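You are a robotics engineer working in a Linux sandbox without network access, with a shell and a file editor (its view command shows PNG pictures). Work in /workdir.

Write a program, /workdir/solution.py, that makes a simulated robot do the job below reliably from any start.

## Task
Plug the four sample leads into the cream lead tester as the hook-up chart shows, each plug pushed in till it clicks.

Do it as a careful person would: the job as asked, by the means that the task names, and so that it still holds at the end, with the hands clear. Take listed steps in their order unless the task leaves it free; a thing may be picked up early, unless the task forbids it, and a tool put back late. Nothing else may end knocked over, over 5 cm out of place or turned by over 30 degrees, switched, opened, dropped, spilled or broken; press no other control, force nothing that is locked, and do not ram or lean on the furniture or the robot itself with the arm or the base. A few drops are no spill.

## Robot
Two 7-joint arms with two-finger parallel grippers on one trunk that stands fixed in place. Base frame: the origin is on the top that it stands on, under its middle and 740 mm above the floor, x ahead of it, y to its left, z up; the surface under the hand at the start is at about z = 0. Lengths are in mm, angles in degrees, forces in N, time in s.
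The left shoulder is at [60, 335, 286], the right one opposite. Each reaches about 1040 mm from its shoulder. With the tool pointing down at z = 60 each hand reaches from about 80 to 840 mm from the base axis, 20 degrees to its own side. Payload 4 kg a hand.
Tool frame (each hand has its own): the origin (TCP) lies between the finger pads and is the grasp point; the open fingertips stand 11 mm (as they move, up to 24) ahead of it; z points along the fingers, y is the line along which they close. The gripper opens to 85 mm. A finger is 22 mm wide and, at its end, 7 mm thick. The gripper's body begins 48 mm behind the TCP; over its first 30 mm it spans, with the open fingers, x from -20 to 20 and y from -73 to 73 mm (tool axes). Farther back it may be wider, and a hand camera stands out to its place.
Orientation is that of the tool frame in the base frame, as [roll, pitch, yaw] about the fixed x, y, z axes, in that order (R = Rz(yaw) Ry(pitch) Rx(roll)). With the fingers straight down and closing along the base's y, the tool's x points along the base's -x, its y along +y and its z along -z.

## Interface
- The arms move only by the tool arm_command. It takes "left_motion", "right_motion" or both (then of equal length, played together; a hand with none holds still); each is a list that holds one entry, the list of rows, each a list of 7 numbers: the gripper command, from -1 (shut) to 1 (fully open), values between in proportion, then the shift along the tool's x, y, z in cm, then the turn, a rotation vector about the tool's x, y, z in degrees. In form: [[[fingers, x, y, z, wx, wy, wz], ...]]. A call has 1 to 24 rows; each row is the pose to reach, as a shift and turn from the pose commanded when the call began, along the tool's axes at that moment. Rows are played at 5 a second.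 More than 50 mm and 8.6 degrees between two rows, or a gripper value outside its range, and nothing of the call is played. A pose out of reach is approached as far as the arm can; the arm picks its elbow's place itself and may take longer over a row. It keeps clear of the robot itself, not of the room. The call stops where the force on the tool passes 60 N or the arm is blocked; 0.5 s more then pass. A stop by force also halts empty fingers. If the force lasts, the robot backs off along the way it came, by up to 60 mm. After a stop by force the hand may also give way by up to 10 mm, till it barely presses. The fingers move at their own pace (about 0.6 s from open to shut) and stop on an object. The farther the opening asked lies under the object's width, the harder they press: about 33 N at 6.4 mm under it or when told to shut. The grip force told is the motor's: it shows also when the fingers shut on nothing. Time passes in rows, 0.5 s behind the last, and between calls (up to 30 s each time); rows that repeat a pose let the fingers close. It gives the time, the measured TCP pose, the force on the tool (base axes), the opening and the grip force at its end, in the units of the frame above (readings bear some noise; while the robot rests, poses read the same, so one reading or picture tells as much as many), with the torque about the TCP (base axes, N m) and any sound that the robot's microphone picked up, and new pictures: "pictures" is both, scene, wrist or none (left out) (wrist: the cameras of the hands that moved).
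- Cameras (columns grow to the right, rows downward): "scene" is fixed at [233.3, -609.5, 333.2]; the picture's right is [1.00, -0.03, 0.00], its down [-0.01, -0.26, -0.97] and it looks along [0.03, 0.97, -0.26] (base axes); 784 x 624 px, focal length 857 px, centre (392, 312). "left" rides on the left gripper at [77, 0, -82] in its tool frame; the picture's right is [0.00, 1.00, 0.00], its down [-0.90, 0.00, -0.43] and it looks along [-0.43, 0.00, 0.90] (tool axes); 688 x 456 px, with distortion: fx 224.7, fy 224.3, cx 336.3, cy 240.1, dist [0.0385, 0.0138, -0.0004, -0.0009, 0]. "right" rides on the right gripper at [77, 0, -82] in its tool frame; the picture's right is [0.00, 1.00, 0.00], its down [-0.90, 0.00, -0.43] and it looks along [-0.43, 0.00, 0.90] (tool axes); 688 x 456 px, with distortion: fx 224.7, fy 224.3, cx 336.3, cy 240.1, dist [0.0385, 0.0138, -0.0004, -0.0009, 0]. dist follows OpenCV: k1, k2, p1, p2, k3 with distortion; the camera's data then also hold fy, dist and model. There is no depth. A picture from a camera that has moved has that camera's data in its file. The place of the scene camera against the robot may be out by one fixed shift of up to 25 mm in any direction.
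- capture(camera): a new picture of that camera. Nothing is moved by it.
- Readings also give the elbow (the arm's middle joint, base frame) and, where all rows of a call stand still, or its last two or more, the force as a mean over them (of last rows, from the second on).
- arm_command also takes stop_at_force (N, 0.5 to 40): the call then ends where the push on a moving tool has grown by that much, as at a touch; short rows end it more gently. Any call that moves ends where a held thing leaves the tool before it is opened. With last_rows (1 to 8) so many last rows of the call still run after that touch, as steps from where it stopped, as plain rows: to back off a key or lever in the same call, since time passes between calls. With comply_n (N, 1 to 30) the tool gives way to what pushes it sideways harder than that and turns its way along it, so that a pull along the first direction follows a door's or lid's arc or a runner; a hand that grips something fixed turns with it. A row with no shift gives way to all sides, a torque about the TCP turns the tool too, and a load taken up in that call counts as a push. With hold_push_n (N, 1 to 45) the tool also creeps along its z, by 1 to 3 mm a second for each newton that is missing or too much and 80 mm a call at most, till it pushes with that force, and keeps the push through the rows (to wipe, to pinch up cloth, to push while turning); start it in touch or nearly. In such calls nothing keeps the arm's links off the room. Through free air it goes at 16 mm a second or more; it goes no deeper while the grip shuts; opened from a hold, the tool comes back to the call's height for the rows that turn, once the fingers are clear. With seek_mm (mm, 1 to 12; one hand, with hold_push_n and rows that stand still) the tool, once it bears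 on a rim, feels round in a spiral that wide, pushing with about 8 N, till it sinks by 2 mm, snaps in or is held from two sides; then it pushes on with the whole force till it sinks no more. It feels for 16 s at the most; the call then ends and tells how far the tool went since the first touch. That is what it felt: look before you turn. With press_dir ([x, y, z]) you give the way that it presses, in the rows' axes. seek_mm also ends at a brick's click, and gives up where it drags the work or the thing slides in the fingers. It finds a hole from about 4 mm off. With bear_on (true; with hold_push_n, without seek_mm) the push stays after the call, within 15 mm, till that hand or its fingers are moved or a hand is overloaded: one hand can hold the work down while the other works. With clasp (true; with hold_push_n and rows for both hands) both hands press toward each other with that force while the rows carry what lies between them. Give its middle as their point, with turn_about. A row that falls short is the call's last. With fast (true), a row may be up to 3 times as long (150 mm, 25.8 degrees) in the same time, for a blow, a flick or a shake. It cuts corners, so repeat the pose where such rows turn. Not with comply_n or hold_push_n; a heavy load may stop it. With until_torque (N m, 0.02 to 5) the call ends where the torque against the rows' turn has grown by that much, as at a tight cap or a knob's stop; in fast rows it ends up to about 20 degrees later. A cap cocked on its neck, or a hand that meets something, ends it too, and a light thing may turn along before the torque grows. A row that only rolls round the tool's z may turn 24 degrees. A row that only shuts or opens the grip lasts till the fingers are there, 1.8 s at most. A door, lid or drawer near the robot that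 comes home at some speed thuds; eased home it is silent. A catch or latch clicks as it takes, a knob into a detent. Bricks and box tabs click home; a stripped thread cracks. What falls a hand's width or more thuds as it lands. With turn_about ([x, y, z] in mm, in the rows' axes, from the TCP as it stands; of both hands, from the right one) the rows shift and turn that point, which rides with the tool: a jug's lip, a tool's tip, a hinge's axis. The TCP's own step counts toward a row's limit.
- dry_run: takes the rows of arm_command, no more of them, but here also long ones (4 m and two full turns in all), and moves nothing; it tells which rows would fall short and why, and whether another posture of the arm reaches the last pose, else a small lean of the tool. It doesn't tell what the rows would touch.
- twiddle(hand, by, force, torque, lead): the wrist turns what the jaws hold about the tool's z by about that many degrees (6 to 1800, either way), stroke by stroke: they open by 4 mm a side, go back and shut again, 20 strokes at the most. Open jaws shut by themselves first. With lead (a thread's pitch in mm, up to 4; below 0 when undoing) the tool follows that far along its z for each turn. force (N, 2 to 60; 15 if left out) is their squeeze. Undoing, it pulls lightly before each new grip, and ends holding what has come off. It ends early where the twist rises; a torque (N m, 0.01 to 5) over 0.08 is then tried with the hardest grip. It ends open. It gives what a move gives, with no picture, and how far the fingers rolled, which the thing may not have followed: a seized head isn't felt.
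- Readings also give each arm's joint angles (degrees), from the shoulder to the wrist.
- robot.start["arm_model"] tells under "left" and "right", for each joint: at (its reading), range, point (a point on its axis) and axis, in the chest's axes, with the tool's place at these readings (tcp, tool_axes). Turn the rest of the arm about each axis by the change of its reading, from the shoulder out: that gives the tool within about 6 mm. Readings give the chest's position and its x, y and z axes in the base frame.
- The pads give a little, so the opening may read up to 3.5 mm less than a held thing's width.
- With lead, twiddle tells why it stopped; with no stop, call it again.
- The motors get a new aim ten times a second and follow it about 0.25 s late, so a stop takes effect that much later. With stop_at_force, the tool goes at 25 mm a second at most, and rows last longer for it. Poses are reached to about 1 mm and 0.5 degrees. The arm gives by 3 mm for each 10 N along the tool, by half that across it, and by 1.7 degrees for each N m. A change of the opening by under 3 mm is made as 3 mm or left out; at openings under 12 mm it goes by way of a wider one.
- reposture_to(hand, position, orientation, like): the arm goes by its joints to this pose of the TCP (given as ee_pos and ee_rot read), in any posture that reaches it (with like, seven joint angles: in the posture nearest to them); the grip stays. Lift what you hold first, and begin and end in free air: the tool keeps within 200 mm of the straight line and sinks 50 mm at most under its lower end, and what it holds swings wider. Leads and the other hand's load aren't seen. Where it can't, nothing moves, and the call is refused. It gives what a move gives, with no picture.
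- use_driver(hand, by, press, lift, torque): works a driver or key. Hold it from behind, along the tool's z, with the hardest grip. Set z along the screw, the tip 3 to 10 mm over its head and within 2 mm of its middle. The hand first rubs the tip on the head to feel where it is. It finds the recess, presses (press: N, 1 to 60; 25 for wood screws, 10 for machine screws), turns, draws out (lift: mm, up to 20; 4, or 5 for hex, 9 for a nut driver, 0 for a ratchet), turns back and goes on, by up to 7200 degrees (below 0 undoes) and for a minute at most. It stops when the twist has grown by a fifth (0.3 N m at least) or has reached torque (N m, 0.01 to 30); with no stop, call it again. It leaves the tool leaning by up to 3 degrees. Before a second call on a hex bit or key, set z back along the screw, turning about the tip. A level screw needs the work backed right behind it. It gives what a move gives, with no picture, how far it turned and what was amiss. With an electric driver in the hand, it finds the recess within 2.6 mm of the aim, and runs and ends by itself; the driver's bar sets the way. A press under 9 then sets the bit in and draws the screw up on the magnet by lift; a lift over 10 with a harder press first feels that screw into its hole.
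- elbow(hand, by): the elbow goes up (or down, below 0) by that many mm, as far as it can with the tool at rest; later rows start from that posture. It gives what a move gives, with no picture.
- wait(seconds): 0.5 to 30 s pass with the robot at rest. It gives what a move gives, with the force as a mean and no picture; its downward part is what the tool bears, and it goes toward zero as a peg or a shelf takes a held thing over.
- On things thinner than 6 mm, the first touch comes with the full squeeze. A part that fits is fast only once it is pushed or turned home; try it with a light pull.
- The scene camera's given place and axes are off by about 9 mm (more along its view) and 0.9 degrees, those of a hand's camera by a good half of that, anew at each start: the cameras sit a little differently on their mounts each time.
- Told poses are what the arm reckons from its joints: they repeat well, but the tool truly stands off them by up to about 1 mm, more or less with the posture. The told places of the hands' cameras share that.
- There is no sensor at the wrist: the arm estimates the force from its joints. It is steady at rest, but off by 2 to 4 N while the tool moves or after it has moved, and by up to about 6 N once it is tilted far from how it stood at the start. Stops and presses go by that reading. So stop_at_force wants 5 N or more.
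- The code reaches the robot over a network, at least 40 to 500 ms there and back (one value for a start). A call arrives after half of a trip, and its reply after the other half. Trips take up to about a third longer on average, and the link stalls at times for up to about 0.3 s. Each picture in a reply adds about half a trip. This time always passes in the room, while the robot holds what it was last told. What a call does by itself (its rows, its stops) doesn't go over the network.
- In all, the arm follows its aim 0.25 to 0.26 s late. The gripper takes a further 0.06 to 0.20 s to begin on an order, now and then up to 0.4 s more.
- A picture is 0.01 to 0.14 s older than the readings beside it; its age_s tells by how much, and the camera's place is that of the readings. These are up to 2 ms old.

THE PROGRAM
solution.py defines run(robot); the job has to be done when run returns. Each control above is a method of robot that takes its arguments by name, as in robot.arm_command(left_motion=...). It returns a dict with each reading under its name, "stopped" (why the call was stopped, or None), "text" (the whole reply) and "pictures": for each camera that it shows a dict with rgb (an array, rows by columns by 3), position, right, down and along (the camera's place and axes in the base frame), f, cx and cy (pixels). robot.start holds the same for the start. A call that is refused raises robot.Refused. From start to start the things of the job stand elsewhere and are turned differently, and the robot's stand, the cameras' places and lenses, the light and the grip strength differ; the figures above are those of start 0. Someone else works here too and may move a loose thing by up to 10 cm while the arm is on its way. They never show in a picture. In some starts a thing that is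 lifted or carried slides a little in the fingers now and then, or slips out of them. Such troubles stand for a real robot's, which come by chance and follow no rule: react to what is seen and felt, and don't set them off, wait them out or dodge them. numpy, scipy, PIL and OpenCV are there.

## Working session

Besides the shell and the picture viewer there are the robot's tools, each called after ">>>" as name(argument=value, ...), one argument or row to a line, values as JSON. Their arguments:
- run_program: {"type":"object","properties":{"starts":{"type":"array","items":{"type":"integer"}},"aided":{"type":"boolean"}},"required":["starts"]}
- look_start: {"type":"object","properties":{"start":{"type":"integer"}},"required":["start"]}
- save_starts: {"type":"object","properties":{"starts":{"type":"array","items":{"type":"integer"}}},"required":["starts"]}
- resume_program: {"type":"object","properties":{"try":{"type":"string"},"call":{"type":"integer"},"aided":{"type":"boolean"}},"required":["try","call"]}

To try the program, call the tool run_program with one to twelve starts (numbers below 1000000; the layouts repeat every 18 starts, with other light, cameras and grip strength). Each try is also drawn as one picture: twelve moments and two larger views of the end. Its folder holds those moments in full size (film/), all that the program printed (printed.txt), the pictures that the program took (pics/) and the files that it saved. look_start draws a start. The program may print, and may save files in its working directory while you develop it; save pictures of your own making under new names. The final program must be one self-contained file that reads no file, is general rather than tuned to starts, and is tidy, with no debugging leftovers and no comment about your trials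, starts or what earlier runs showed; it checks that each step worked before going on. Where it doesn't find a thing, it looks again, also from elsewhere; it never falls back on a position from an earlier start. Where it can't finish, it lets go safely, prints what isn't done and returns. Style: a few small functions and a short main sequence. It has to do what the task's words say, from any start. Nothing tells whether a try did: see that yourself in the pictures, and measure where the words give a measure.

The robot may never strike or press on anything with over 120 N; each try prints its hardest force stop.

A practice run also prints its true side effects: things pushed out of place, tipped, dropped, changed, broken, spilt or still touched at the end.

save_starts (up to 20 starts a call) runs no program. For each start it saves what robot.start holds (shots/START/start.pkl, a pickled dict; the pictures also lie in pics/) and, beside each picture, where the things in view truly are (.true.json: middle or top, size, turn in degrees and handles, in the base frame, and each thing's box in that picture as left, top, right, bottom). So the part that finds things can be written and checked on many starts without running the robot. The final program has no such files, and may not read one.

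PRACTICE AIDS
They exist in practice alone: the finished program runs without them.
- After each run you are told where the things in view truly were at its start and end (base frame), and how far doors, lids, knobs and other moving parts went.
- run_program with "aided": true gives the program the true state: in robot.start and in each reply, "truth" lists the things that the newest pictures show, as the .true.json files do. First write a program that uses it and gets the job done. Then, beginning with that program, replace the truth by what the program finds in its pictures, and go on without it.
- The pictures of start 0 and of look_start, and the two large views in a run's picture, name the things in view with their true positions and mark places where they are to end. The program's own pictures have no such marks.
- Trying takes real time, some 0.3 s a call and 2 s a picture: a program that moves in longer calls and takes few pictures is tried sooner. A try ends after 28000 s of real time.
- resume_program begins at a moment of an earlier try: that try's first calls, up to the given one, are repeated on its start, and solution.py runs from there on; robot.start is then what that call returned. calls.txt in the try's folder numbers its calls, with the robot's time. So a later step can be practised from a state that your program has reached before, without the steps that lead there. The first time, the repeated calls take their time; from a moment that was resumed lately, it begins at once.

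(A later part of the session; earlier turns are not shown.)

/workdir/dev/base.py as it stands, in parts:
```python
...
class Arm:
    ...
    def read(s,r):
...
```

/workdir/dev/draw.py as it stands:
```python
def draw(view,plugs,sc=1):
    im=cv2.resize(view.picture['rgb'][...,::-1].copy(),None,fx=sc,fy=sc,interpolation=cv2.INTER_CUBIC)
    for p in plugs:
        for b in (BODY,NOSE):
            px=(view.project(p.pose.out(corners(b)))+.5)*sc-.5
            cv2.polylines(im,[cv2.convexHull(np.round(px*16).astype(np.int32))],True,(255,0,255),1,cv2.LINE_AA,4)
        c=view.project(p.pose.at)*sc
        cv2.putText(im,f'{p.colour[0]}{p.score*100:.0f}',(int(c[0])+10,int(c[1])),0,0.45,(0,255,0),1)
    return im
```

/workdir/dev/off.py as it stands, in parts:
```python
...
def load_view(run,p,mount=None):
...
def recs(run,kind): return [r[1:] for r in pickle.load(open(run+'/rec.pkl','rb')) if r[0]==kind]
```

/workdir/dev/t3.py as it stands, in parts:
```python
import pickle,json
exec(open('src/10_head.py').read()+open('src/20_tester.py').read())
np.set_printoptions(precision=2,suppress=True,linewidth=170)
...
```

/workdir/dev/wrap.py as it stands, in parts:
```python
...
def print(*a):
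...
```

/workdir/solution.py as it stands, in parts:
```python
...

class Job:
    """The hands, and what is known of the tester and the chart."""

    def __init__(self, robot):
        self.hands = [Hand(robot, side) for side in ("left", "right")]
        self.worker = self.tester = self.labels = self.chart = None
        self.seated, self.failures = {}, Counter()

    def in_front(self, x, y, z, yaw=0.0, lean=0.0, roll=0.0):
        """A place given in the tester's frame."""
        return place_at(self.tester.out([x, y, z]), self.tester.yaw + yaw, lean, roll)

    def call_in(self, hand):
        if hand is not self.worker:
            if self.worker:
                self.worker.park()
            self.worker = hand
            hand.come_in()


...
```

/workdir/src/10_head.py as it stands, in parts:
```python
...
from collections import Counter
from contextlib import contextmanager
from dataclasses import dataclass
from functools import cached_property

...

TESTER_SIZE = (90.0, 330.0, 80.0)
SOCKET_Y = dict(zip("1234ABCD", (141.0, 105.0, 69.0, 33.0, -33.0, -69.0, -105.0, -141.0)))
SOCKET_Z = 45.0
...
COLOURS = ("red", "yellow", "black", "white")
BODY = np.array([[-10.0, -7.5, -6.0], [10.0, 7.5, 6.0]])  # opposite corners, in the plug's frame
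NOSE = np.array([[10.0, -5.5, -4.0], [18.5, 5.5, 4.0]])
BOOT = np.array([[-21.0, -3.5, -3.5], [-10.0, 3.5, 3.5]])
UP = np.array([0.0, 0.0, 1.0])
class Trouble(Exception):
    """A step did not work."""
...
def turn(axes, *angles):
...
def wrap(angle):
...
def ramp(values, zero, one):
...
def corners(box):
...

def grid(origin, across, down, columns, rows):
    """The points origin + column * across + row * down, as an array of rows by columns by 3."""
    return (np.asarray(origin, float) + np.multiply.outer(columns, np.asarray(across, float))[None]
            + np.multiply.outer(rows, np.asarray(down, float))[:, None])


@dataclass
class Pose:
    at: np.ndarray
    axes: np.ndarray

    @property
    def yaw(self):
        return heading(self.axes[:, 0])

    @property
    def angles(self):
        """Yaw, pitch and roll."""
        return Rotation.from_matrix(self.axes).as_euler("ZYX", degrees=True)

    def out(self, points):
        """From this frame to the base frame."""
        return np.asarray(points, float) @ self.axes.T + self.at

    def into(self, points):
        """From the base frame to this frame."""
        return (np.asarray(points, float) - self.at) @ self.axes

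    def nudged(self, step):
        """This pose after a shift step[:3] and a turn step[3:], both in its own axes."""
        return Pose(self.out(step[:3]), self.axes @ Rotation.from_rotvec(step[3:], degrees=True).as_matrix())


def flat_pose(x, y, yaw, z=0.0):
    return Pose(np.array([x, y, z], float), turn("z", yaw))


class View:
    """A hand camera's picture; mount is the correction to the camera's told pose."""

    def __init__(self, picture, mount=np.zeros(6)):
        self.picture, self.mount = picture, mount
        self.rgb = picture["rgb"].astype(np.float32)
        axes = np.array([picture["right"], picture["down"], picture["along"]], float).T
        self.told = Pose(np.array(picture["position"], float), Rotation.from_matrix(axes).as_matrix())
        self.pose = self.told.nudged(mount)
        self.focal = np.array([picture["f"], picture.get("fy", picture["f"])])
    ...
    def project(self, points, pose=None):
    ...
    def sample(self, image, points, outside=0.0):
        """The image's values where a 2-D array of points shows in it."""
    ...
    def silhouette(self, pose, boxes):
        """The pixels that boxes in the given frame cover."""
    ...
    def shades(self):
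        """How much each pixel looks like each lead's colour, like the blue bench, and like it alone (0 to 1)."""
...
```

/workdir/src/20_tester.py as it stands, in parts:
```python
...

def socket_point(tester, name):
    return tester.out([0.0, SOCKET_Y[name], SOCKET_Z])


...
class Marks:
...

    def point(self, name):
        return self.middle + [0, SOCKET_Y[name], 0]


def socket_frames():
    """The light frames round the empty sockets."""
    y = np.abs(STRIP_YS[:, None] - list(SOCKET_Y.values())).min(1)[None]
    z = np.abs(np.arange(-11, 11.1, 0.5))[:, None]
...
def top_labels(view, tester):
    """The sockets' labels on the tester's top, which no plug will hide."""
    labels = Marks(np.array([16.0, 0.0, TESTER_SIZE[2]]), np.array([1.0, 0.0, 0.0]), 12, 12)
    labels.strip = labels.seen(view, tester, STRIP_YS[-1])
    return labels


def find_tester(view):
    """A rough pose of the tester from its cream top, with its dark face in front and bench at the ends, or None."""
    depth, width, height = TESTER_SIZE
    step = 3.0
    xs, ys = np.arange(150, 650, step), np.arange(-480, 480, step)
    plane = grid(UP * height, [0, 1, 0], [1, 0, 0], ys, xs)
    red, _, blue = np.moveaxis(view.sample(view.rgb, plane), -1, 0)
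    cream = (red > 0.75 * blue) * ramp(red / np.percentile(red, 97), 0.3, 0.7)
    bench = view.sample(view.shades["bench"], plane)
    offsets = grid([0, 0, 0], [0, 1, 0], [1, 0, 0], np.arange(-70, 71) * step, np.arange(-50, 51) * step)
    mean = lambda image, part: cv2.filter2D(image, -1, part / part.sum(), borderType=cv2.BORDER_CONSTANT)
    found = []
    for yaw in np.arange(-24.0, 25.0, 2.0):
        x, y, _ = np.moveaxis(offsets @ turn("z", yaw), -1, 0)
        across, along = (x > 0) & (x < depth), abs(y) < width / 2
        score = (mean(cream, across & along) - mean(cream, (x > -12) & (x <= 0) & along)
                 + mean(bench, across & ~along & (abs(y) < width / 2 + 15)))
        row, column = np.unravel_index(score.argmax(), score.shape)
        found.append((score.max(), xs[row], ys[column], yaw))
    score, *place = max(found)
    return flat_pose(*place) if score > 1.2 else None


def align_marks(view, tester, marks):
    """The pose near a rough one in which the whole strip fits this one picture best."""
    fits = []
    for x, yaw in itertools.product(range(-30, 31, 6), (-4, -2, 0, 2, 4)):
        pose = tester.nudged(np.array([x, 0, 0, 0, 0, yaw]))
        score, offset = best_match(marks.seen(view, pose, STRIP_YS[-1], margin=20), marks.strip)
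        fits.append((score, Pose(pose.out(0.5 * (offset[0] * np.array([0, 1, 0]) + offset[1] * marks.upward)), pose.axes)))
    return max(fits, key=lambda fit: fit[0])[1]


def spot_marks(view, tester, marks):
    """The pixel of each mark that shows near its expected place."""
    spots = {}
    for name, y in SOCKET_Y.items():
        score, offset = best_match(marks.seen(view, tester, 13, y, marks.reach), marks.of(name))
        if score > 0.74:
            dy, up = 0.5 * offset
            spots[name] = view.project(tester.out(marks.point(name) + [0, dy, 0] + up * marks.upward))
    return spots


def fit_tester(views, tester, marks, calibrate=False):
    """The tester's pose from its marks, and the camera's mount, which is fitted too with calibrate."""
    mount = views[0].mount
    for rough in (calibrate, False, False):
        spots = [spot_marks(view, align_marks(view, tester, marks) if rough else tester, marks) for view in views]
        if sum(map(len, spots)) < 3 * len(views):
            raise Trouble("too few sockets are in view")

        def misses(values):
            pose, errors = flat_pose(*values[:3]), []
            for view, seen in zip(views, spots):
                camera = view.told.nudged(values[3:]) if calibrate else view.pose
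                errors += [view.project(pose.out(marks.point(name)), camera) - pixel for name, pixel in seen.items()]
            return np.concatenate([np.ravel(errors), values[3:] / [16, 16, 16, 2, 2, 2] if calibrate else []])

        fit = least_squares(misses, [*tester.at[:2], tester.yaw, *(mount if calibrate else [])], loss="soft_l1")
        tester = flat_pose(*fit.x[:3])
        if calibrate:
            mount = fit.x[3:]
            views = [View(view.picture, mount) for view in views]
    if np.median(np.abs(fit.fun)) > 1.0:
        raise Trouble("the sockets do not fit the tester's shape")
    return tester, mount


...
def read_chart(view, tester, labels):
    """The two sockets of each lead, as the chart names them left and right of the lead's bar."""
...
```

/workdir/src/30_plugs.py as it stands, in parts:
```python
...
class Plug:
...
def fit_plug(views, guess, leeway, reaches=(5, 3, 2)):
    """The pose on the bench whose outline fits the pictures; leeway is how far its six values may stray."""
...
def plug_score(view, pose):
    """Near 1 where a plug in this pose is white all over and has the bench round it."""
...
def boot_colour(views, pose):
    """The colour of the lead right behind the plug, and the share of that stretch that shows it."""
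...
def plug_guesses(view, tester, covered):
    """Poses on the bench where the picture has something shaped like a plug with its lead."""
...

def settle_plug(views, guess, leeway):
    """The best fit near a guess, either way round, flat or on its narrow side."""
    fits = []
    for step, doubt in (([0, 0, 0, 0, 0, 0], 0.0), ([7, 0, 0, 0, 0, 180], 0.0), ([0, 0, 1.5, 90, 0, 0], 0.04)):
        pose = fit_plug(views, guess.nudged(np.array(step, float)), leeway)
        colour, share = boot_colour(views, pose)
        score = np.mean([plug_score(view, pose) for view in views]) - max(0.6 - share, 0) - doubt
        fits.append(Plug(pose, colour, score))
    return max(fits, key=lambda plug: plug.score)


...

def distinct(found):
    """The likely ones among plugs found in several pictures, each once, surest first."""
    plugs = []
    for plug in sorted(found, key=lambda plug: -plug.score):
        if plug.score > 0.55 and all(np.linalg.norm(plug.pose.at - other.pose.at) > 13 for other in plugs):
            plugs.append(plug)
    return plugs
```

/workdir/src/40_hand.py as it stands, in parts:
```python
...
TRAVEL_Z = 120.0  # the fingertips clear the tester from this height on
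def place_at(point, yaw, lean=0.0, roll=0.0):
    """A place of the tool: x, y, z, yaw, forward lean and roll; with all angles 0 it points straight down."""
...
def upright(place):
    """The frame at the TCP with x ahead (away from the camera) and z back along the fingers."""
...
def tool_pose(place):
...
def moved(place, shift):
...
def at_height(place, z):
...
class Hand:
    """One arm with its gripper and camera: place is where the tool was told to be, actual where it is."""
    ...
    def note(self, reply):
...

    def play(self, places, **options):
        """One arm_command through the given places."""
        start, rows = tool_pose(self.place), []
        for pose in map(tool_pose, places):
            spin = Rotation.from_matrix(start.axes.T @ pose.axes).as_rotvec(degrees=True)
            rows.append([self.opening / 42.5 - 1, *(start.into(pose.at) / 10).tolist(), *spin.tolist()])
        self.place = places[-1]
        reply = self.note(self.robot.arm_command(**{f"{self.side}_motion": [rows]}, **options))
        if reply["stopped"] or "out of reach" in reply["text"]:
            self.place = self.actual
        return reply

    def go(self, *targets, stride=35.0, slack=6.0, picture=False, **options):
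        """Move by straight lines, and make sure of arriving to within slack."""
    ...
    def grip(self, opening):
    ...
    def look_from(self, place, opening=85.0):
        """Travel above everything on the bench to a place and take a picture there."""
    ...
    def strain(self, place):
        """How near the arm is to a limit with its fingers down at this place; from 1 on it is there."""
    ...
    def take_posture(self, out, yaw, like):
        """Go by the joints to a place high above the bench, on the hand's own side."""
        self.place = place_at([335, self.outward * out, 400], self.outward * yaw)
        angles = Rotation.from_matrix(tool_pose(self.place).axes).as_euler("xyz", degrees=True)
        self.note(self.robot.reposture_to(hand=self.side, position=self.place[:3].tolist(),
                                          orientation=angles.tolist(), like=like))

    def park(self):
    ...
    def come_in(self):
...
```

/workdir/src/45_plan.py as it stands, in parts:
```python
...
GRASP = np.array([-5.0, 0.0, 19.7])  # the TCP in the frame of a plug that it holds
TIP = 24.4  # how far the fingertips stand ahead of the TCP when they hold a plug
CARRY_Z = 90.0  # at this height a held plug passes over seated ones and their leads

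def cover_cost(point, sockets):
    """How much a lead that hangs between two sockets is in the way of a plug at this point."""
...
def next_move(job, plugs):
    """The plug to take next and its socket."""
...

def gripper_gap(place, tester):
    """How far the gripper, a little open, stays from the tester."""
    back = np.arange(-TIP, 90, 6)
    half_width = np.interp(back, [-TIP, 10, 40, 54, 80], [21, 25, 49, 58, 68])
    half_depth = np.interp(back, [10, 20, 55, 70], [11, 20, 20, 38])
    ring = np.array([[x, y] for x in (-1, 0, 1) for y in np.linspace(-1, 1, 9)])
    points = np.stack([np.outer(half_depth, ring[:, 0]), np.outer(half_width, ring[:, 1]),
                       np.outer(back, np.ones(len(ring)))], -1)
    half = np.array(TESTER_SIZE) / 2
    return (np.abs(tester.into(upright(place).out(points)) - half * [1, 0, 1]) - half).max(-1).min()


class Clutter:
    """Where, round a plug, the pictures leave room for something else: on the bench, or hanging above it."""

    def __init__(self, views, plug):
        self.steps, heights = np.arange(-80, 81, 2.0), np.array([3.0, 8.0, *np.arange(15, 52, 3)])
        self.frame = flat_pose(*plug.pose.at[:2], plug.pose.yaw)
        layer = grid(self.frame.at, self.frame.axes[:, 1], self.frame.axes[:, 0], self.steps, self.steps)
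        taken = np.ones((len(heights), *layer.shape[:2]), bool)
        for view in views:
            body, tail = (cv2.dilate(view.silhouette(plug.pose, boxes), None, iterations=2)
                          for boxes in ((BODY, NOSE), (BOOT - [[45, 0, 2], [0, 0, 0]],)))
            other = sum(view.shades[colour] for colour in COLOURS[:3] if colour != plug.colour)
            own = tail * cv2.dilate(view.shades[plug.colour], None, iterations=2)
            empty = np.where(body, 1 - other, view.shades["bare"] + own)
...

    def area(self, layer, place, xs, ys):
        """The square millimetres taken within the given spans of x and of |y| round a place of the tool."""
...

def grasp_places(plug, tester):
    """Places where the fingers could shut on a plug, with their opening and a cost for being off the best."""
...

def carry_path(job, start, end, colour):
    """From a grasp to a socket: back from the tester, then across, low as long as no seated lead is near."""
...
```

View /workdir/v/a.png

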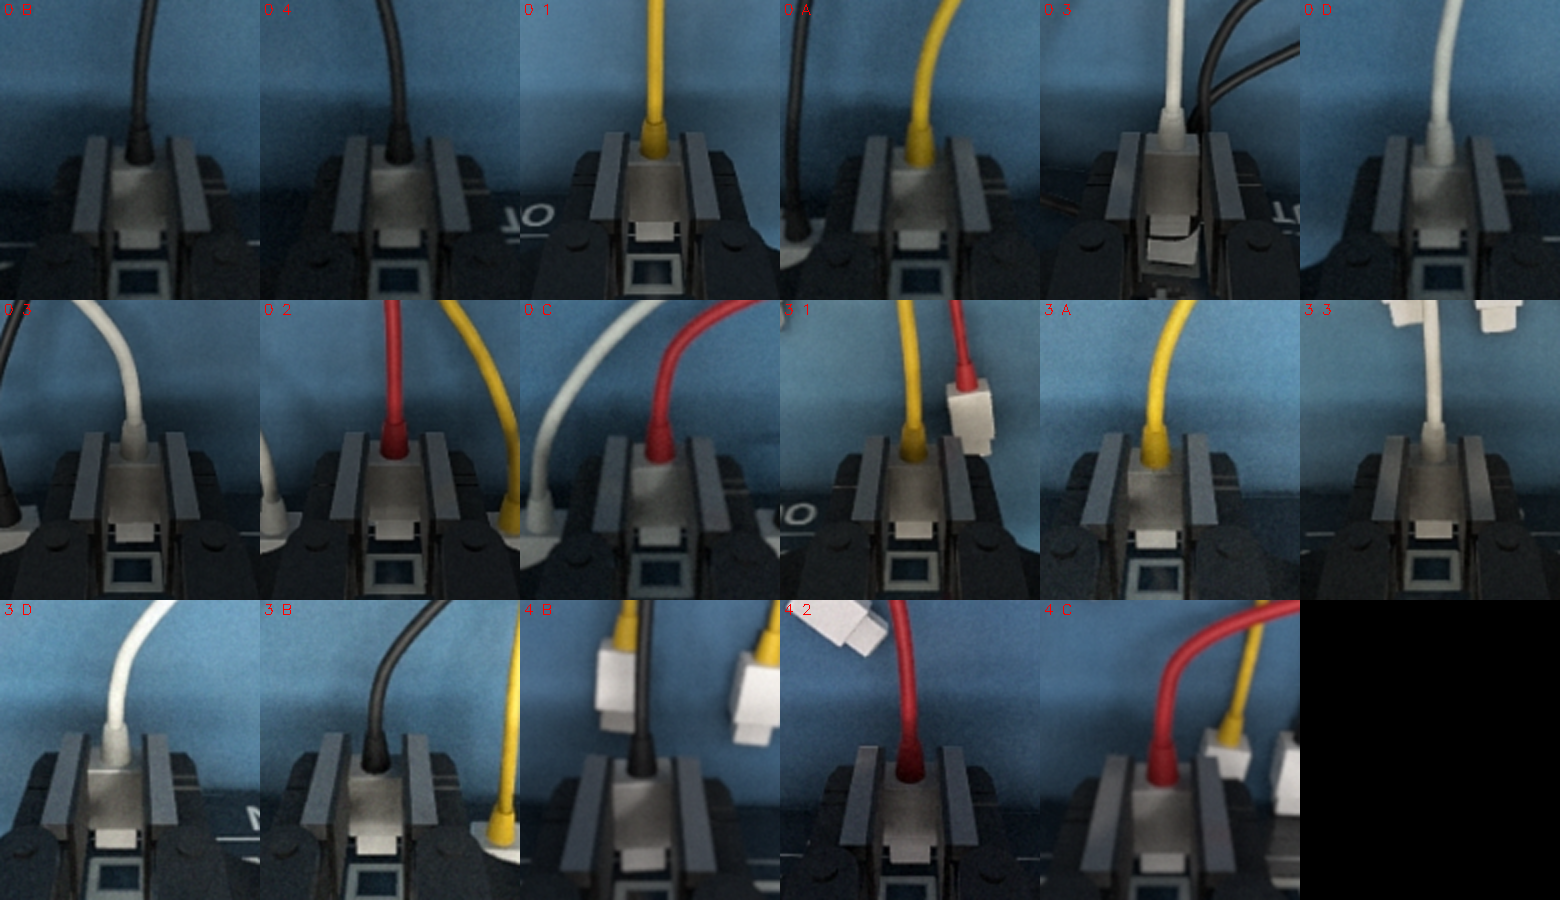

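```bash
cd /workdir && python3 - <<'E'
s=open('src/10_head.py').read()
s=s.replace("from contextlib import contextmanager","from contextlib import contextmanager, suppress")
s=s.replace('''TESTER_SIZE = (90.0, 330.0, 80.0)
''','''TESTER = np.array([[0.0, -165.0, 0.0], [90.0, 165.0, 80.0]])  # a box is given by two opposite corners
TOP = TESTER[1, 2]
''').replace("  # opposite corners, in the plug's frame","")
s=s.replace('''def grid(origin''','''def surface(box):
    """Points all over a box, about 5 mm apart."""
    points = np.stack(np.meshgrid(*[np.linspace(low, high, int((high - low) / 5) + 2) for low, high in box.T]), -1)
    return points[((points == box[0]) | (points == box[1])).any(-1)]


def grid(origin''')
s=s.replace('''    def nudged(self, step):
        """This pose after a shift step[:3] and a turn step[3:], both in its own axes."""
        return Pose(self.out(step[:3]), self.axes @ Rotation.from_rotvec(step[3:], degrees=True).as_matrix())''','''    def nudged(self, step):
        """This pose after a shift step[:3] and a turn step[3:], both in its own axes."""
        return Pose(self.out(step[:3]), self.axes @ Rotation.from_rotvec(np.radians(step[3:])).as_matrix())''')
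open('src/10_head.py','w').write(s)

s=open('src/20_tester.py').read()
s=s.replace("TESTER_SIZE[2]","TOP").replace("    depth, width, height = TESTER_SIZE\n","    depth, width, height = np.ptp(TESTER, axis=0)\n")
s=s.replace('''def socket_point(tester, name):
    return tester.out([0.0, SOCKET_Y[name], SOCKET_Z])
''','''def seat(tester, name, gap=0.0):
    """The pose of a plug in a socket, its body gap short of the face."""
    return Pose(tester.out([-BODY[1, 0] - gap, SOCKET_Y[name], SOCKET_Z]), tester.axes)
''')
s=s.replace("tester.nudged(np.array([x, 0, 0, 0, 0, yaw]))","tester.nudged([x, 0, 0, 0, 0, yaw])")
s=s.replace('''        fits.append((score, Pose(pose.out(0.5 * (offset[0] * np.array([0, 1, 0]) + offset[1] * marks.upward)), pose.axes)))''','''        fits.append((score, Pose(pose.out(marks.shift(offset)), pose.axes)))''')
s=s.replace('''    def point(self, name):
        return self.middle + [0, SOCKET_Y[name], 0]
''','''    def point(self, name):
        return self.middle + [0, SOCKET_Y[name], 0]

    def shift(self, offset):
        """An offset in the strip's pixels as a shift in the tester's frame."""
        return 0.5 * (offset[1] * self.upward + [0, offset[0], 0])
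''')
s=s.replace('''def spot_marks(view, tester, marks):''','''def spot_marks(view, tester, marks, least=0.74):''')
s=s.replace('''        if score > 0.74:
            dy, up = 0.5 * offset
            spots[name] = view.project(tester.out(marks.point(name) + [0, dy, 0] + up * marks.upward))''','''        if score > least:
            spots[name] = view.project(tester.out(marks.point(name) + marks.shift(offset)))''')
s=s.replace('''    for rough in (calibrate, False, False):
        spots = [spot_marks(view, align_marks(view, tester, marks) if rough else tester, marks) for view in views]
        if sum(map(len, spots)) < 3 * len(views):''','''    for near in (not rough, True, True):
        spots = [spot_marks(view, tester if near else align_marks(view, tester, marks), marks) for view in views]
        if min(map(len, spots)) < 2 or sum(map(len, spots)) < 4 * len(views):''')
s=s.replace("def fit_tester(views, tester, marks, calibrate=False):","def fit_tester(views, tester, marks, rough=False, calibrate=False):")
open('src/20_tester.py','w').write(s)

s=open('src/30_plugs.py').read()
a=s.index('def settle_plug'); b=s.index('def distinct')
s=s[:a]+'''def settle_plug(views, tester, guess, leeway):
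    """The best fit near a guess, either way round, flat or on its narrow side."""
    fits = []
    for step, doubt in (([0, 0, 0, 0, 0, 0], 0.0), ([7, 0, 0, 0, 0, 180], 0.0), ([0, 0, 1.5, 90, 0, 0], 0.04)):
        pose = fit_plug(views, guess.nudged(step), leeway)
        colour, share = boot_colour(views, pose)
        tail = tester.into(pose.out([-26, 0, 0]))
        doubt += max(0.6 - share, 0) + ((tail > TESTER[0]) & (tail < TESTER[1])).all()
        fits.append(Plug(pose, colour, np.mean([plug_score(view, pose) for view in views]) - doubt))
    return max(fits, key=lambda plug: plug.score)


def measure_plug(views, tester, guess):
    """A plug's pose from close views: flat on the bench, unless it is clearly raised or tilted."""
    plug = settle_plug(views, tester, flat_pose(*guess.at[:2], guess.yaw, 6.0), np.array([9, 9, 4, 30, 10, 20]))
    yaw, pitch, roll = plug.pose.angles
    if plug.pose.at[2] < 9.5 and -5 < pitch < 7 and abs(roll) < 14:
        flat = flat_pose(*plug.pose.at[:2], yaw, 6.0)
        plug.pose = fit_plug(views, flat, np.array([3, 3, 0.01, 0.01, 0.01, 5]), reaches=(2,))
    return plug


def loose_plugs(view, tester, seated):
    """The plugs that lie about in a picture."""
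    boxes = [np.array([[0, y, 0], [TESTER[1, 0], y + 55, TOP]]) for y in np.arange(*TESTER[:, 1], 55)]
    boxes += [BODY + tester.into(seat(tester, name).at) for name in seated]
    covered = cv2.dilate(view.silhouette(tester, boxes), None)
    covered[int(view.centre[1] + 0.17 * view.focal[1]):] = 1  # the fingers' part of the picture
    return [settle_plug([view], tester, guess, np.array([9, 9, 0.5, 2, 2, 20]))
            for guess in plug_guesses(view, tester, covered)]


'''+s[b:].rstrip()+'''


def seat_gap(view, tester, name):
    """How far the plug in a socket stands out from its seat; about -10 if there is none."""
    edges = grid([0, 0, BODY[0, 2]], [-1, 0, 0], [0, 1, 0], np.arange(0.5, 22), np.array([-5.5, 5.5]))
    white = view.sample(view.shades["white"], seat(tester, name).out(edges)).min(0)
    return white[:10].sum() + np.minimum.accumulate(white[10:]).sum() - 11


def lead_course(views, plug):
    """Poses along the plug's boot and the first stretch of its lead, as far as that lies on the bench."""
    course = [flat_pose(*plug.pose.out([-24, 0, 0])[:2], plug.pose.yaw, 3.0)]
    ahead = grid([0, 0, 0], [-1, 0, 0], [0, 1, 0], np.arange(3.0, 14.0), np.zeros(1))
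    while len(course) < 9:
        bends = [course[-1].nudged([0, 0, 0, 0, 0, angle]) for angle in range(-28, 29, 4)]
        shares = [np.mean([view.sample(view.shades[plug.colour], bend.out(ahead)) for view in views]) for bend in bends]
        if max(shares) < 0.5:
            break
        course.append(bends[np.argmax(shares)].nudged([-8, 0, 0, 0, 0, 0]))
    return course


'''
open('src/30_plugs.py','w').write(s)

s=open('src/45_plan.py').read()
a=s.index('def gripper_gap'); b=s.index('class Clutter'); c=s.index('def grasp_places'); d=s.index('def carry_path')
s=s[:a]+'''def gripper_gap(place, opening, points):
    """How far the gripper stays from the nearest of some points."""
    x, y, back = upright(place).into(points).T
    half_width = opening / 2 + np.interp(back, [-20, -19, 12, 15, 72], [7.5, 13.5, 13.5, 31, 54])
    half_depth = np.interp(back, [-4, -2, 18, 20, 76, 80], [11, 16, 16, 20, 20, 54])
    return np.max([abs(x) - half_depth, abs(y) - half_width, -TIP - back], 0).min(initial=99)


def obstacles(job, plug):
    """Points round a plug: on the tester and the seated plugs, and on the other loose plugs."""
    shape = np.concatenate([surface(box) for box in (BODY, NOSE, BOOT)])
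    fixed = [job.tester.out(surface(TESTER)), *(seat(job.tester, name).out(shape) for name in job.seated)]
    loose = [np.zeros((0, 3)), *(other.pose.out(shape) for other in job.others)]
    return [points[np.linalg.norm((points - plug.pose.at)[:, :2], axis=1) < 150]
            for points in map(np.concatenate, (fixed, loose))]


'''+s[b:c]+'''@dataclass
class Grasp:
    cost: float
    place: np.ndarray
    opening: float  # on the way in
    square: bool  # on the plug's body, fit for plugging in; any other grasp serves to move the plug
    way: list = None  # the places that lead to just above it
    crowded: bool = False  # other plugs have to be edged aside


def over_bench(place, offset, opening):
    """The place shifted in its own axes, and drawn back till the fingertips clear the bench."""
    frame = upright(place)
    tips = frame.out(offset + corners([[-11, -opening / 2 - 7, -TIP], [11, opening / 2 + 7, 0]]))
    return place_at(frame.out(offset + UP * max(1.2 - tips[:, 2].min(), 0) / frame.axes[2, 2]), *place[3:])


def possible_grasps(views, plug):
    """Where the fingers could shut on a plug or on its lead, with a cost for being off the best place."""
    yaw, pitch, roll = plug.pose.angles
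    roll = wrap(2 * roll) / 2
    roll = np.clip(roll if abs(roll) < 62 else roll - 90 * np.sign(roll), -22, 22)
    for tilt, back, (aside, opening) in itertools.product((0, -12, 12, -24, 24), (0, -3, 3),
                                                          ((0, 27), (-2, 27), (2, 27), (0, 22))):
        place = place_at(plug.pose.at, yaw, -pitch, np.clip(roll + tilt, -25, 25))
        cost = 3 * (abs(tilt) + abs(back) + abs(aside)) + 2 * (27 - opening)
        yield Grasp(cost, over_bench(place, GRASP + [back, aside, 0], NARROW), opening, True)
    for (index, pose), askew in itertools.product(enumerate(lead_course(views, plug)), (0, -28, 28)):
        place = place_at([*pose.at[:2], TIP + 0.7], pose.yaw + askew)
        yield Grasp(70 + 6 * index + 0.5 * abs(askew), place, NARROW, False)


def ways_in(grasp, clutter, skim):
    """Ways down where nothing hangs and in from there, pushing leads aside, each with its cost."""
    raised, ahead = moved(grasp.place, RAISED * UP), turn("z", grasp.place[3])
    for x, y in itertools.product((0, -12, -24, -36, -48, 14, 28, 42), (0, -12, 12, -24, 24, -36, 36, -48, 48)):
        down = moved(raised, ahead @ [x, 0, 0])
        entry = at_height(moved(down, ahead @ [0, y, 0]), max(skim, down[2]))
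        cost = 0.5 * abs(x) + 0.7 * abs(y) + 2 * clutter.area(clutter.high, entry, (-15, 27), (0, grasp.opening / 2 + 13))
        yield cost, [entry, at_height(down, entry[2]), down, raised]


def plan_grasp(job, views, plug):
    """The best grasp that the gripper has room for, away from places that were tried in vain."""
    clutter, (fixed, loose) = Clutter(views, plug), obstacles(job, plug)
    fits = lambda place, opening: gripper_gap(place, opening, fixed) > 3 and gripper_gap(place, opening, loose) > 1
    grasps = []
    for grasp in possible_grasps(views, plug):
        raised = moved(grasp.place, RAISED * UP)
        grasp.crowded = gripper_gap(grasp.place, NARROW, loose) < 2
        if fits(raised, grasp.opening) and min(gripper_gap(grasp.place, NARROW, fixed),
                                               gripper_gap(raised, WIDE, fixed) if grasp.crowded else 9) > 3:
            grasp.cost += (12 * grasp.crowded + 0.4 * clutter.area(clutter.low, grasp.place, (-12, 12), (0, NARROW / 2 + 9))
                           + sum(120 * ramp(np.linalg.norm((grasp.place - tried)[:2]), 14, 7) for tried in job.tried))
            grasps.append(grasp)
    grasps.sort(key=lambda grasp: grasp.cost)
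    chosen = [grasp for grasp in grasps if grasp.square][:12] + [grasp for grasp in grasps if not grasp.square][:12]
    skim = plug.pose.out(corners(BODY))[:, 2].max() + 2 + TIP
    options = [(grasp.cost + cost, grasp, way) for grasp in chosen for cost, way in ways_in(grasp, clutter, skim)]
    for _, grasp, way in sorted(options, key=lambda option: option[0]):
        legs = itertools.pairwise([moved(way[0], 40 * UP), *way])
        if all(fits(place, grasp.opening) for leg in legs for place in np.linspace(*leg, 5)):
            grasp.way = way
            return grasp
    raise Trouble(f"there is no room to take the {plug.colour} plug")


def free_spot(job, point):
    """A place on the bench near a point, but not at it, that is clear of plugs and of hanging leads."""
    start = job.tester.into(point)
    finished = [names for names in job.chart.values() if set(names) <= set(job.seated)]

    def cost(spot):
        way = (spot - start)[:2]
        return (abs(way[0]) + 1.5 * abs(way[1]) + 5 * max(28 - np.linalg.norm(way), 0)
                + sum(5 * max(48 - np.linalg.norm(spot - job.tester.into(other.pose.at)), 0) for other in job.others)
                + sum(50 * cover_cost(spot, names) for names in finished))
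    spots = [np.array([x, y, 6.0]) for x in range(-115, -60, 10) for y in range(-210, 211, 10)]
    return job.tester.out(min(spots, key=cost))


'''+s[d:]
s=s.replace('''CARRY_Z = 90.0''','''RAISED = 6.0  # this much above a grasp, the fingertips clear the leads and the fingers' links clear the plugs
NARROW, WIDE = 20.0, 40.0  # the openings for the last step down, and for edging other plugs aside
CARRY_Z = 90.0''')
open('src/45_plan.py','w').write(s)

s=open('src/40_hand.py').read()
s=s.replace('''    def play(self, places, **options):''','''    def call(self, control, **arguments):
        try:
            return self.note(getattr(self.robot, control)(**arguments))
        except self.robot.Refused as refusal:
            self.place = self.actual
            raise Trouble(f"a move of the {self.side} hand was refused ({refusal})") from refusal

    def play(self, places, **options):''')
s=s.replace('''self.note(self.robot.arm_command(**{f"{self.side}_motion": [rows]}, **options))''','''self.call("arm_command", **{f"{self.side}_motion": [rows]}, **options)''')
s=s.replace('''        self.note(self.robot.reposture_to(hand=self.side, position=self.place[:3].tolist(),
                                          orientation=angles.tolist(), like=like))''','''        self.call("reposture_to", hand=self.side, position=self.place[:3].tolist(), orientation=angles.tolist(), like=like)''')
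open('src/40_hand.py','w').write(s)
E
python3 --version
cat > src/50_steps.py <<'E'
# ---------------------------------------------------------------- the steps of the job

class Job:
    """The hands, and what is known of the tester, the chart and the plugs."""

    def __init__(self, robot):
        self.hands = [Hand(robot, side) for side in ("left", "right")]
        self.worker = self.tester = self.labels = self.chart = None
        self.seated, self.proud = {}, {}  # by socket: the colour of its plug, and how far that is short of home
        self.others, self.tried = [], []  # the loose plugs beside the one in work, and grasps that came to nothing
        self.failures = Counter()

    def in_front(self, x, y, z, yaw=0.0, lean=0.0, roll=0.0):
        """A place given in the tester's frame."""
        return place_at(self.tester.out([x, y, z]), self.tester.yaw + yaw, lean, roll)

    def call_in(self, hand):
        if hand is not self.worker:
            if self.worker:
                self.worker.park()
            self.worker = hand
            hand.come_in()

    def missing(self):
        return [name for name in SOCKET_Y if name not in self.seated or name in self.proud]


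def first_success(step, choices):
    """The result of a step with the first choice for which it works."""
    for choice in choices[:-1]:
        with suppress(Trouble):
            return step(*choice)
    return step(*choices[-1])


def locate_tester(job, x, y):
    """The tester's rough pose, from high above a point."""
    rough = find_tester(job.worker.look_from(place_at([x, y, 280], 0, 25)))
    if not rough:
        raise Trouble("the tester is not in view")
    job.tester = rough


def calibrate(job, x, y):
    """Find the tester, and the true place of the working hand's camera, from several views of the sockets."""
    hand, away = job.worker, job.worker.outward
    locate_tester(job, x, y)
    places = [(-25, 0, 135, 0, 25), (-25, -away * 20, 125, away * 35, 20), (-70, -away * 50, 125, away * 75, 0),
              (-25, -away * 90, 125, 0, 0), (-25, away * 40, 125, 0, 0), (0, 0, 160, 0, 12)]
    views = [hand.look_from(job.in_front(*place)) for place in places]
    job.tester, hand.mount = fit_tester(views, job.tester, socket_frames(), rough=True, calibrate=True)
    job.labels = top_labels(View(views[-1].picture, hand.mount), job.tester)


def look_at_chart(job, y, yaw, lean):
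    job.chart = read_chart(job.worker.look_from(job.in_front(0, y, 250, yaw, lean)), job.tester, job.labels)


def prepare(job):
    """Bring both arms into their postures, calibrate both cameras and read the chart."""
    for hand in sorted(job.hands, key=lambda hand: -hand.outward * hand.place[1]):
        hand.park()
    for hand in job.hands:
        job.call_in(hand)
        first_success(partial(calibrate, job), LOOKOUTS)
    first_success(partial(look_at_chart, job), [(0, 0, 60), (0, 15, 66), (0, -15, 66), (80, 0, 55), (-80, 0, 55)])


def refind_tester(job, x, y):
    locate_tester(job, x, y)
    view = job.worker.look_from(job.in_front(0, 0, 160, 0, 12))
    job.tester, _ = fit_tester([view], job.tester, job.labels, rough=True)


def overview(job):
    """Two pictures of the bench before the tester; they bring the tester's pose up to date."""
    views = [job.worker.look_from(job.in_front(-45, y * job.worker.outward, 190)) for y in (110, -110)]
    job.tester, _ = fit_tester(views, job.tester, job.labels)
    return views


def survey(job):
    """Check the seated plugs and list the loose ones; while some are missing, look from further places."""
    try:
        views = overview(job)
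    except Trouble:
        first_success(partial(refind_tester, job), LOOKOUTS)
        views = overview(job)
    gaps = {name: [seat_gap(view, job.tester, name) for view in views] for name in job.seated}
    job.seated = {name: colour for name, colour in job.seated.items() if max(gaps[name]) > -6}
    job.proud = {name: min(gaps[name]) for name in job.seated if min(gaps[name]) > 2.5}
    found = [plug for view in views for plug in loose_plugs(view, job.tester, job.seated)]
    for x, y, yaw in ((0, -240, -15), (0, 240, 15), (-10, 0, 0), (-110, 0, 0)):
        counts = Counter([plug.colour for plug in distinct(found) if plug.score > 0.8] + list(job.seated.values()))
        if min(counts[colour] for colour in COLOURS) >= 2:
            break
        found += loose_plugs(job.worker.look_from(job.in_front(x, y, 190, yaw)), job.tester, job.seated)
    return distinct(found)


def inspect(job, plug):
    """A close look at a plug from either side and from right above."""
    flat, views = flat_pose(*plug.pose.at[:2], plug.pose.yaw), []
    for x, y in ((60, -50), (60, 50), (-5, 0)):
        point = job.tester.into(flat.out([x, y, TRAVEL_Z]))
        point[0] = min(point[0], max(35, job.tester.into(flat.at)[0]))
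        views.append(job.worker.look_from(place_at(job.tester.out(point), flat.yaw), 50))
    seen = measure_plug(views, job.tester, plug.pose)
    if seen.colour != plug.colour or seen.score < 0.5:
        raise Trouble(f"the {plug.colour} plug is not where it was seen")
    return seen, views


def pick(job, plug, grasp):
    """Take the plug and lift it a little. Returns its pose in the hand, and whether it is fit for plugging in."""
    hand = job.worker
    hand.opening = grasp.opening
    job.tried.append(grasp.place)
    hand.go(at_height(grasp.way[0], TRAVEL_Z), at_height(grasp.way[0], 100))
    hand.go(*grasp.way, stride=8, slack=3, stop_at_force=10)
    if grasp.crowded:
        hand.grip(WIDE)
    hand.grip(NARROW)
    hand.play([grasp.place] * 3)
    short = hand.actual[2] - grasp.place[2] > 2.2
    if short:
        hand.play([moved(hand.actual, UP)] * 2)
    hand.grip(0)
    if not (9 if grasp.square else 1.5) < hand.width < 16.5:
        raise Trouble(f"the fingers shut to {hand.width} mm on the {plug.colour} plug")
    held = Pose(upright(hand.actual).into(plug.pose.at) * [1, not grasp.square, 1], np.eye(3))
    fit = grasp.square and not short and hand.width > 13.5
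    hand.go(*[moved(place, 2 * UP) for place in grasp.way[::-1][:4 if fit else 1]], stride=8, stop_at_force=8)
    return held, fit


def let_go(hand):
    hand.grip(max(hand.width, 24) + 1)
    hand.go(at_height(hand.place, max(hand.place[2], TRAVEL_Z)), stride=20, slack=30)


def set_down(job, held, tip_over=0):
    """Lay the held plug on a free spot; one on its narrow side is rolled over by tip_over."""
    hand = job.worker
    point = upright(hand.place).out(held.at)
    x, y, _ = (free_spot(job, point) - point) @ job.tester.axes
    back, across = (moved(hand.place, job.tester.axes @ shift) for shift in ([x, 0, 0], [x, y, 0]))
    with suppress(Trouble):
        hand.go(back, across, stride=8, stop_at_force=8)
    if tip_over:
        rolled = place_at([*upright(hand.place).out(held.at)[:2], 26], hand.place[3], roll=tip_over)
        rolled = moved(rolled, -upright(rolled).axes @ held.at)
        hand.go(at_height(hand.place, TIP + 22), rolled, stop_at_force=10)
        hand.grip(30)
        hand.go(moved(hand.place, 30 * upright(hand.place).axes[:, 2]))
    else:
        with suppress(Trouble):
            hand.go(at_height(hand.place, TIP + 3), stride=8, stop_at_force=7)
    let_go(hand)


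def facing(job, held, name, gap):
    """The tool's place that has the held plug's nose straight before a socket, gap short of the face."""
    return place_at(seat(job.tester, name, gap + np.ptp(NOSE[:, 0])).out(-held.at), job.tester.yaw)


def bear_down(hand):
    """Press on what lies just under the fingertips with about 40 N."""
    if not hand.play([moved(hand.place, -4 * row * UP) for row in range(1, 6)], stop_at_force=8)["stopped"]:
        raise Trouble("the helping hand found nothing to bear on")
    rest = hand.force[2]
    for _ in range(2):
        hand.play([moved(hand.place, -UP * np.clip(0.4 * (40 + rest - hand.force[2]), -5, 11))] * 3)
    if hand.force[2] - rest < 25:
        raise Trouble("the helping hand does not bear on the tester")


@contextmanager
def tester_held(job, name):
    """The other hand presses its fingertips on the tester's top, beside the working hand."""
    helper, = [hand for hand in job.hands if hand is not job.worker]
    out = helper.outward
    touch = job.in_front(65, out * min(out * SOCKET_Y[name] + 90, 150), TOP + 7, roll=-35 * out)
    touch[:3] = upright(touch).out([0, 0, 27])
    clear = moved(touch, [0, out * 150, 110])
    helper.opening = 0
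    try:
        helper.go(at_height(moved(clear, [0, out * 60, 0]), 330), clear, stride=48, slack=30)
        helper.go(moved(touch, [0, out * 12, 25]), touch, stride=25)
        bear_down(helper)
        yield
    finally:
        helper.go(moved(helper.actual, [0, 0, 8]), moved(helper.actual, [0, out * 8, 40]), clear, stride=25, slack=30)
        helper.park()


def aim(job, held, name, colour):
    """Check the plug in the hand, and correct the tester's pose by the socket, which shows between the fingers."""
    hand, frames = job.worker, socket_frames()
    view = hand.go(hand.place, picture=True)
    frame = upright(hand.actual)
    if boot_colour([view], Pose(frame.out(held.at), frame.axes))[0] != colour:
        raise Trouble(f"the plug in the hand is not the {colour} one")
    spots = spot_marks(view, job.tester, frames, least=0.6)
    if not spots:
        raise Trouble(f"socket {name} does not show in front of the plug")
    mark = min(spots, key=lambda other: abs(SOCKET_Y[other] - SOCKET_Y[name]))
    point = job.tester.out(frames.point(mark))
    shift = least_squares(lambda xy: view.project(point + [*xy, 0]) - spots[mark], [0, 0]).x
    job.tester = Pose(job.tester.at + [*shift, 0], job.tester.axes)


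def push(job, start, rest):
    """Push the plug straight on, in small steps that give way sideways; True if it clicks."""
    hand, axes, force = job.worker, job.tester.axes, np.zeros(3)
    for _ in range(16):
        target = moved(hand.place, axes @ [4.5, *(0.2 * force[1:])])
        target[3:] += 0.7 * (start - hand.actual)[3:]
        reply = hand.play([(hand.place + target) / 2, target, target, target])
        force, depth = (hand.force - rest) @ axes, (hand.actual - start)[:3] @ axes[:, 0] - 3
        if "snap" in reply["text"] or reply["stopped"] or force[0] < (-50 if depth > 1.5 else -14) or depth > 14:
            break
    easing = hand.play([(hand.place + hand.actual) / 2, hand.actual, hand.actual])
    return "snap" in reply["text"] + easing["text"]


def feel_in(job):
    """Feel round for the socket and push on into it; True if the plug clicks."""
    hand = job.worker
    forward = job.tester.axes[:, 0] @ tool_pose(hand.place).axes
    reply = hand.play([hand.place] * 5, hold_push_n=28, seek_mm=6, press_dir=forward.tolist())
    hand.place = hand.actual
    return "snap" in reply["text"]


def insert(job, held, name, colour):
    """With the tester held, push the plug into its socket till it clicks; else draw it back."""
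    hand = job.worker
    with tester_held(job, name):
        hand.go(facing(job, held, name, 17), stride=6)
        aim(job, held, name, colour)
        start = facing(job, held, name, 3)
        job.seated[name] = colour
        hand.go(start, stride=10, slack=12)
        rest = hand.force
        if not (push(job, start, rest) or feel_in(job) or push(job, start, rest)):
            hand.go(facing(job, held, name, 17), stride=4)
            raise Trouble(f"the {colour} plug did not click into socket {name}")
    hand.grip(24)
    hand.go(moved(hand.place, -3 * job.tester.axes[:, 0]), slack=12)
    let_go(hand)


def plug_in(job, plug, name):
    """Plug one end of a lead in or, if it lies badly for that, move it to where it can be taken well."""
    job.call_in(min(job.hands, key=lambda hand: max(hand.strain(place_at(plug.pose.at, plug.pose.yaw)), 0.5)
                    - 0.1 * (hand is job.worker) - 0.001 * hand.outward * SOCKET_Y[name]))
    hand = job.worker
    plug, views = inspect(job, plug)
    grasp = plan_grasp(job, views, plug)
    held, fit = pick(job, plug, grasp)
    if not fit:
        on_side = grasp.square and hand.width < 13.5
        return set_down(job, held, 55 * on_side * (-1) ** len(job.tried))
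    try:
        hand.go(*carry_path(job, hand.place, facing(job, held, name, 17), plug.colour), stride=8, stop_at_force=8)
        insert(job, held, name, plug.colour)
        job.tried.clear()
    except Trouble:
        if hand.opening == 0 and hand.width > 9:
            set_down(job, held)
        raise


def press_home(job, name):
    """Take a plug that stands out of its socket, and plug it in anew."""
    hand, held = job.worker, Pose(-GRASP, np.eye(3))
    place = place_at(seat(job.tester, name, job.proud[name]).out(GRASP), job.tester.yaw)
    hand.opening = 22
    hand.go(at_height(place, TRAVEL_Z))
    hand.go(place, stride=8, slack=3, stop_at_force=10)
    hand.grip(0)
    insert(job, held, name, job.seated[name])


def work(job):
    """Look and plug in, one plug at a time, till a look shows all eight at home."""
    for _ in range(32):
        colour = None
        try:
            plugs = survey(job)
            if not job.missing() or job.failures.total() >= 14:
                return
            if job.proud:
                press_home(job, min(job.proud))
            else:
                plug, name = next_move(job, plugs)
                colour, job.others = plug.colour, [other for other in plugs if other is not plug]
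                plug_in(job, plug, name)
        except Trouble as trouble:
            print(trouble)
            job.failures[colour] += 1
            let_go(job.worker)


def run(robot):
    job = Job(robot)
    try:
        prepare(job)
        work(job)
    except Trouble as trouble:
        print(trouble)
    if job.worker:
        with suppress(Trouble):
            let_go(job.worker)
            job.worker.park()
    missing = job.missing()
    print(f"Not done: no plug is home in socket {', '.join(missing)}." if missing else "All four leads are plugged in.")
E
sed -i 's/from functools import cached_property/from functools import cached_property, partial/' src/10_head.py
python3 - <<'E'
s=open('/workdir/src/50_steps.py').read()
s=s.replace('''class Job:''','''LOOKOUTS = [(310, 0), (260, 150), (260, -150), (380, 0), (250, 0)]  # points from above which the tester is sought


class Job:''',1)
open('/workdir/src/50_steps.py','w').write(s)
E
cat > dev/t16.py <<'E'
exec(open('/workdir/dev/off.py').read())
for run in sys.argv[1:]:
    R=recs(run,'loose')
    for p,te,seated in R[-8:]:
        v=load_view(run,p); T=Pose(*te)
        print(' '.join(f"{n}{'*' if n in seated else ' '}{seat_gap(v,T,n):5.1f}" for n in SOCKET_Y),T.into(v.pose.at))
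E
python3 dev/t16.py runs/009_start0 runs/010_start3 runs/010_start4
```

```text
Python 3.13.15
1* -7.6 2 -11.0 3 -10.9 4* -4.6 A* -7.1 B* -5.4 C -11.0 D* -1.5 [-120.1 -110.1  270.3]
1* -2.0 2 -11.0 3 -11.0 4* -1.3 A* -6.6 B* -4.4 C -11.0 D* -3.8 [-120.5  109.9  269.6]
1* -2.9 2 -11.0 3* -2.2 4* -4.6 A* -7.2 B* -4.3 C -11.0 D* -2.9 [-120.   109.5  275.8]
1* -6.7 2 -11.0 3* -4.7 4* -4.4 A* -6.7 B* -4.1 C -11.0 D* -1.3 [-120.8 -109.5  275.9]
1* -3.4 2* -2.2 3* -1.7 4* -3.2 A* -7.0 B* -3.5 C -11.0 D* -1.9 [-119.8  109.1  275.7]
1* -6.8 2* -6.8 3* -2.9 4* -3.8 A* -6.4 B* -4.0 C -11.0 D* -1.2 [-119.9 -111.1  275.8]
1* -6.9 2* -6.2 3* -5.2 4* -5.2 A* -7.6 B* -2.9 C* -2.6 D* -2.4 [-118.4 -110.8  270.3]
1* -1.8 2* -1.5 3* -1.3 4* -2.4 A* -6.6 B* -4.2 C* -5.8 D* -2.0 [-119.8  109.1  270.1]
1* -2.1 2 -11.0 3*  0.2 4 -11.0 A* -3.4 B*-11.0 C -11.0 D*-11.0 [-73.8 226.5 270.9]
1* -3.1 2 -10.2 3* -1.7 4 -11.0 A*  0.1 B* -1.6 C -11.0 D* -1.7 [-85.6   5.5 271.2]
1* -5.0 2 -11.0 3* -2.4 4 -11.0 A* -6.0 B* -3.3 C -11.0 D* -1.2 [-120.7 -104.7  271.3]
1* -1.3 2 -11.0 3*  0.1 4 -11.0 A* -5.4 B* -4.0 C -11.0 D* -2.4 [-120.   115.5  271.1]
1* -1.8 2 -11.0 3* -0.0 4 -11.0 A* -6.1 B* -3.6 C -11.0 D* -1.6 [-125.4  110.3  278.3]
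1* -4.8 2 -11.0 3* -0.6 4 -11.0 A* -6.3 B* -3.3 C -11.0 D* -0.9 [-125.9 -109.6  277.7]
1* -1.9 2 -11.0 3* -0.0 4 -11.0 A* -6.1 B* -3.7 C -11.0 D* -1.9 [-124.2  108.9  278.8]
1* -4.9 2 -11.0 3* -1.1 4 -11.0 A* -6.0 B* -4.3 C -11.0 D* -0.9 [-124.9 -111.5  277.6]
1 -11.0 2* -6.0 3 -11.0 4 -11.0 A -11.0 B -11.0 C -11.0 D -11.0 [-87.2   1.7 268.4]
1 -11.0 2*-10.2 3 -11.0 4 -11.0 A -11.0 B -11.0 C -11.0 D -11.0 [-186.9    1.8  268. ]
1 -11.0 2* -6.3 3 -10.6 4 -11.0 A  -7.6 B -10.8 C -11.0 D -11.0 [-119.3 -106.3  260.6]
1 -11.0 2* -1.0 3 -11.0 4 -11.0 A  -6.0 B -10.2 C -11.0 D -11.0 [-120.   114.4  260.5]
1 -11.0 2*-11.0 3 -11.0 4 -11.0 A -11.0 B -10.9 C -11.0 D -11.0 [ -71.7 -218.4  260.8]
1 -11.0 2* -4.2 3 -11.0 4 -11.0 A -11.0 B -11.0 C -11.0 D -11.0 [-72.9 222.9 260.5]
1 -11.0 2* -5.7 3 -11.0 4 -11.0 A -11.0 B   1.3 C -11.0 D -11.0 [-85.6   2.  260.4]
1 -11.0 2* -9.7 3 -11.0 4 -11.0 A -11.0 B -11.0 C -11.0 D -11.0 [-185.6    2.   260.1]
```

```bash
cd /workdir && python3 - <<'E'
s=open('src/30_plugs.py').read()
a=s.index('def seat_gap'); b=s.index('def lead_course')
s=s[:a]+'''def seat_gap(views, tester, name):
    """How far the plug in a socket stands out from its seat, or None if the socket is empty."""
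    gaps, evidence, shares = np.arange(-1.0, 9.0), 0, []
    for view in views:
        white, tail = view.shades["white"], view.silhouette(seat(tester, name), [BOOT - [[12, 0, 0], [0, 0, 0]]])
        bodies = [white[view.silhouette(seat(tester, name, gap), [BODY]) > tail] for gap in gaps]
        evidence += np.array([(body - 0.6).sum() for body in bodies])
        shares.append([body.sum() / max(body.size, 1) for body in bodies])
    best = evidence.argmax()
    return gaps[best] if np.min(shares, 0)[best] > 0.45 else None


'''+s[b:]
open('src/30_plugs.py','w').write(s)
s=open('src/50_steps.py').read()
a=s.index('    gaps = {name'); b=s.index('    found = [plug for view')
s=s[:a]+'''    gaps = {name: seat_gap(views, job.tester, name) for name in job.seated}
    job.seated = {name: colour for name, colour in job.seated.items() if gaps[name] is not None}
    job.proud = {name: gaps[name] for name in job.seated if gaps[name] > 3}
'''+s[b:]
open('src/50_steps.py','w').write(s)
E
cat > dev/t16.py <<'E'
exec(open('/workdir/dev/off.py').read())
for run in sys.argv[1:]:
    R=[r for r in recs(run,'loose') if abs(abs(Pose(*r[1]).into(r[0]['position'])[1])-110)<20]
    for (p,te,seated),(q,_,_) in zip(R[::2],R[1::2]):
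        V=[load_view(run,x) for x in (p,q)]; T=Pose(*te)
        if seated: print(' '.join(f"{n}{'*' if n in seated else ' '}{str(seat_gap(V,T,n)):5s}" for n in SOCKET_Y),'|',[seat_gap(V,T.nudged([4,0,0,0,0,0]),n) for n in seated][-1])
E
python3 dev/t16.py runs/009_start0 runs/010_start3 runs/010_start4
```

```text
1 None  2 None  3 None  4 None  A None  B*-1.0  C None  D None  | 1.0
1 None  2 None  3 None  4*-1.0  A None  B*-1.0  C None  D None  | 2.0
1*-1.0  2 None  3 None  4*-1.0  A None  B*-1.0  C None  D None  | 2.0
1*-1.0  2 None  3 None  4*-1.0  A*-1.0  B*-1.0  C None  D None  | 1.0
1*-1.0  2 None  3 None  4*-1.0  A*-1.0  B*-1.0  C None  D*-1.0  | 2.0
1*-1.0  2 None  3*-1.0  4*-1.0  A*-1.0  B*-1.0  C None  D*-1.0  | 2.0
1*-1.0  2*-1.0  3*-1.0  4*-1.0  A*-1.0  B*-1.0  C None  D*-1.0  | 2.0
1*-1.0  2*-1.0  3*-1.0  4*-1.0  A*-1.0  B*-1.0  C*-1.0  D*-1.0  | 2.0
1*-1.0  2 None  3 None  4 None  A None  B None  C None  D None  | 2.0
1*-1.0  2 None  3 None  4 None  A*-1.0  B None  C None  D None  | 2.0
1*-1.0  2 None  3*-1.0  4 None  A*-1.0  B None  C None  D None  | 3.0
1*-1.0  2 None  3*-1.0  4 None  A*-1.0  B None  C None  D*-1.0  | 2.0
1*-1.0  2 None  3*-1.0  4 None  A*-1.0  B None  C None  D*-1.0  | 2.0
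1*-1.0  2 None  3*-1.0  4 None  A*-1.0  B*-1.0  C None  D*-1.0  | 1.0
1*-1.0  2 None  3*-1.0  4 None  A*-1.0  B*-1.0  C None  D*-1.0  | 2.0
1*-1.0  2 None  3*-1.0  4 None  A*-1.0  B*-1.0  C None  D*-1.0  | 2.0
1*-1.0  2 None  3*-1.0  4 None  A*-1.0  B*-1.0  C None  D*-1.0  | 2.0
1 None  2*-1.0  3 None  4 None  A -1.0  B -1.0  C None  D None  | 2.0
1 None  2*-1.0  3 None  4 None  A -1.0  B None  C None  D None  | 2.0
```

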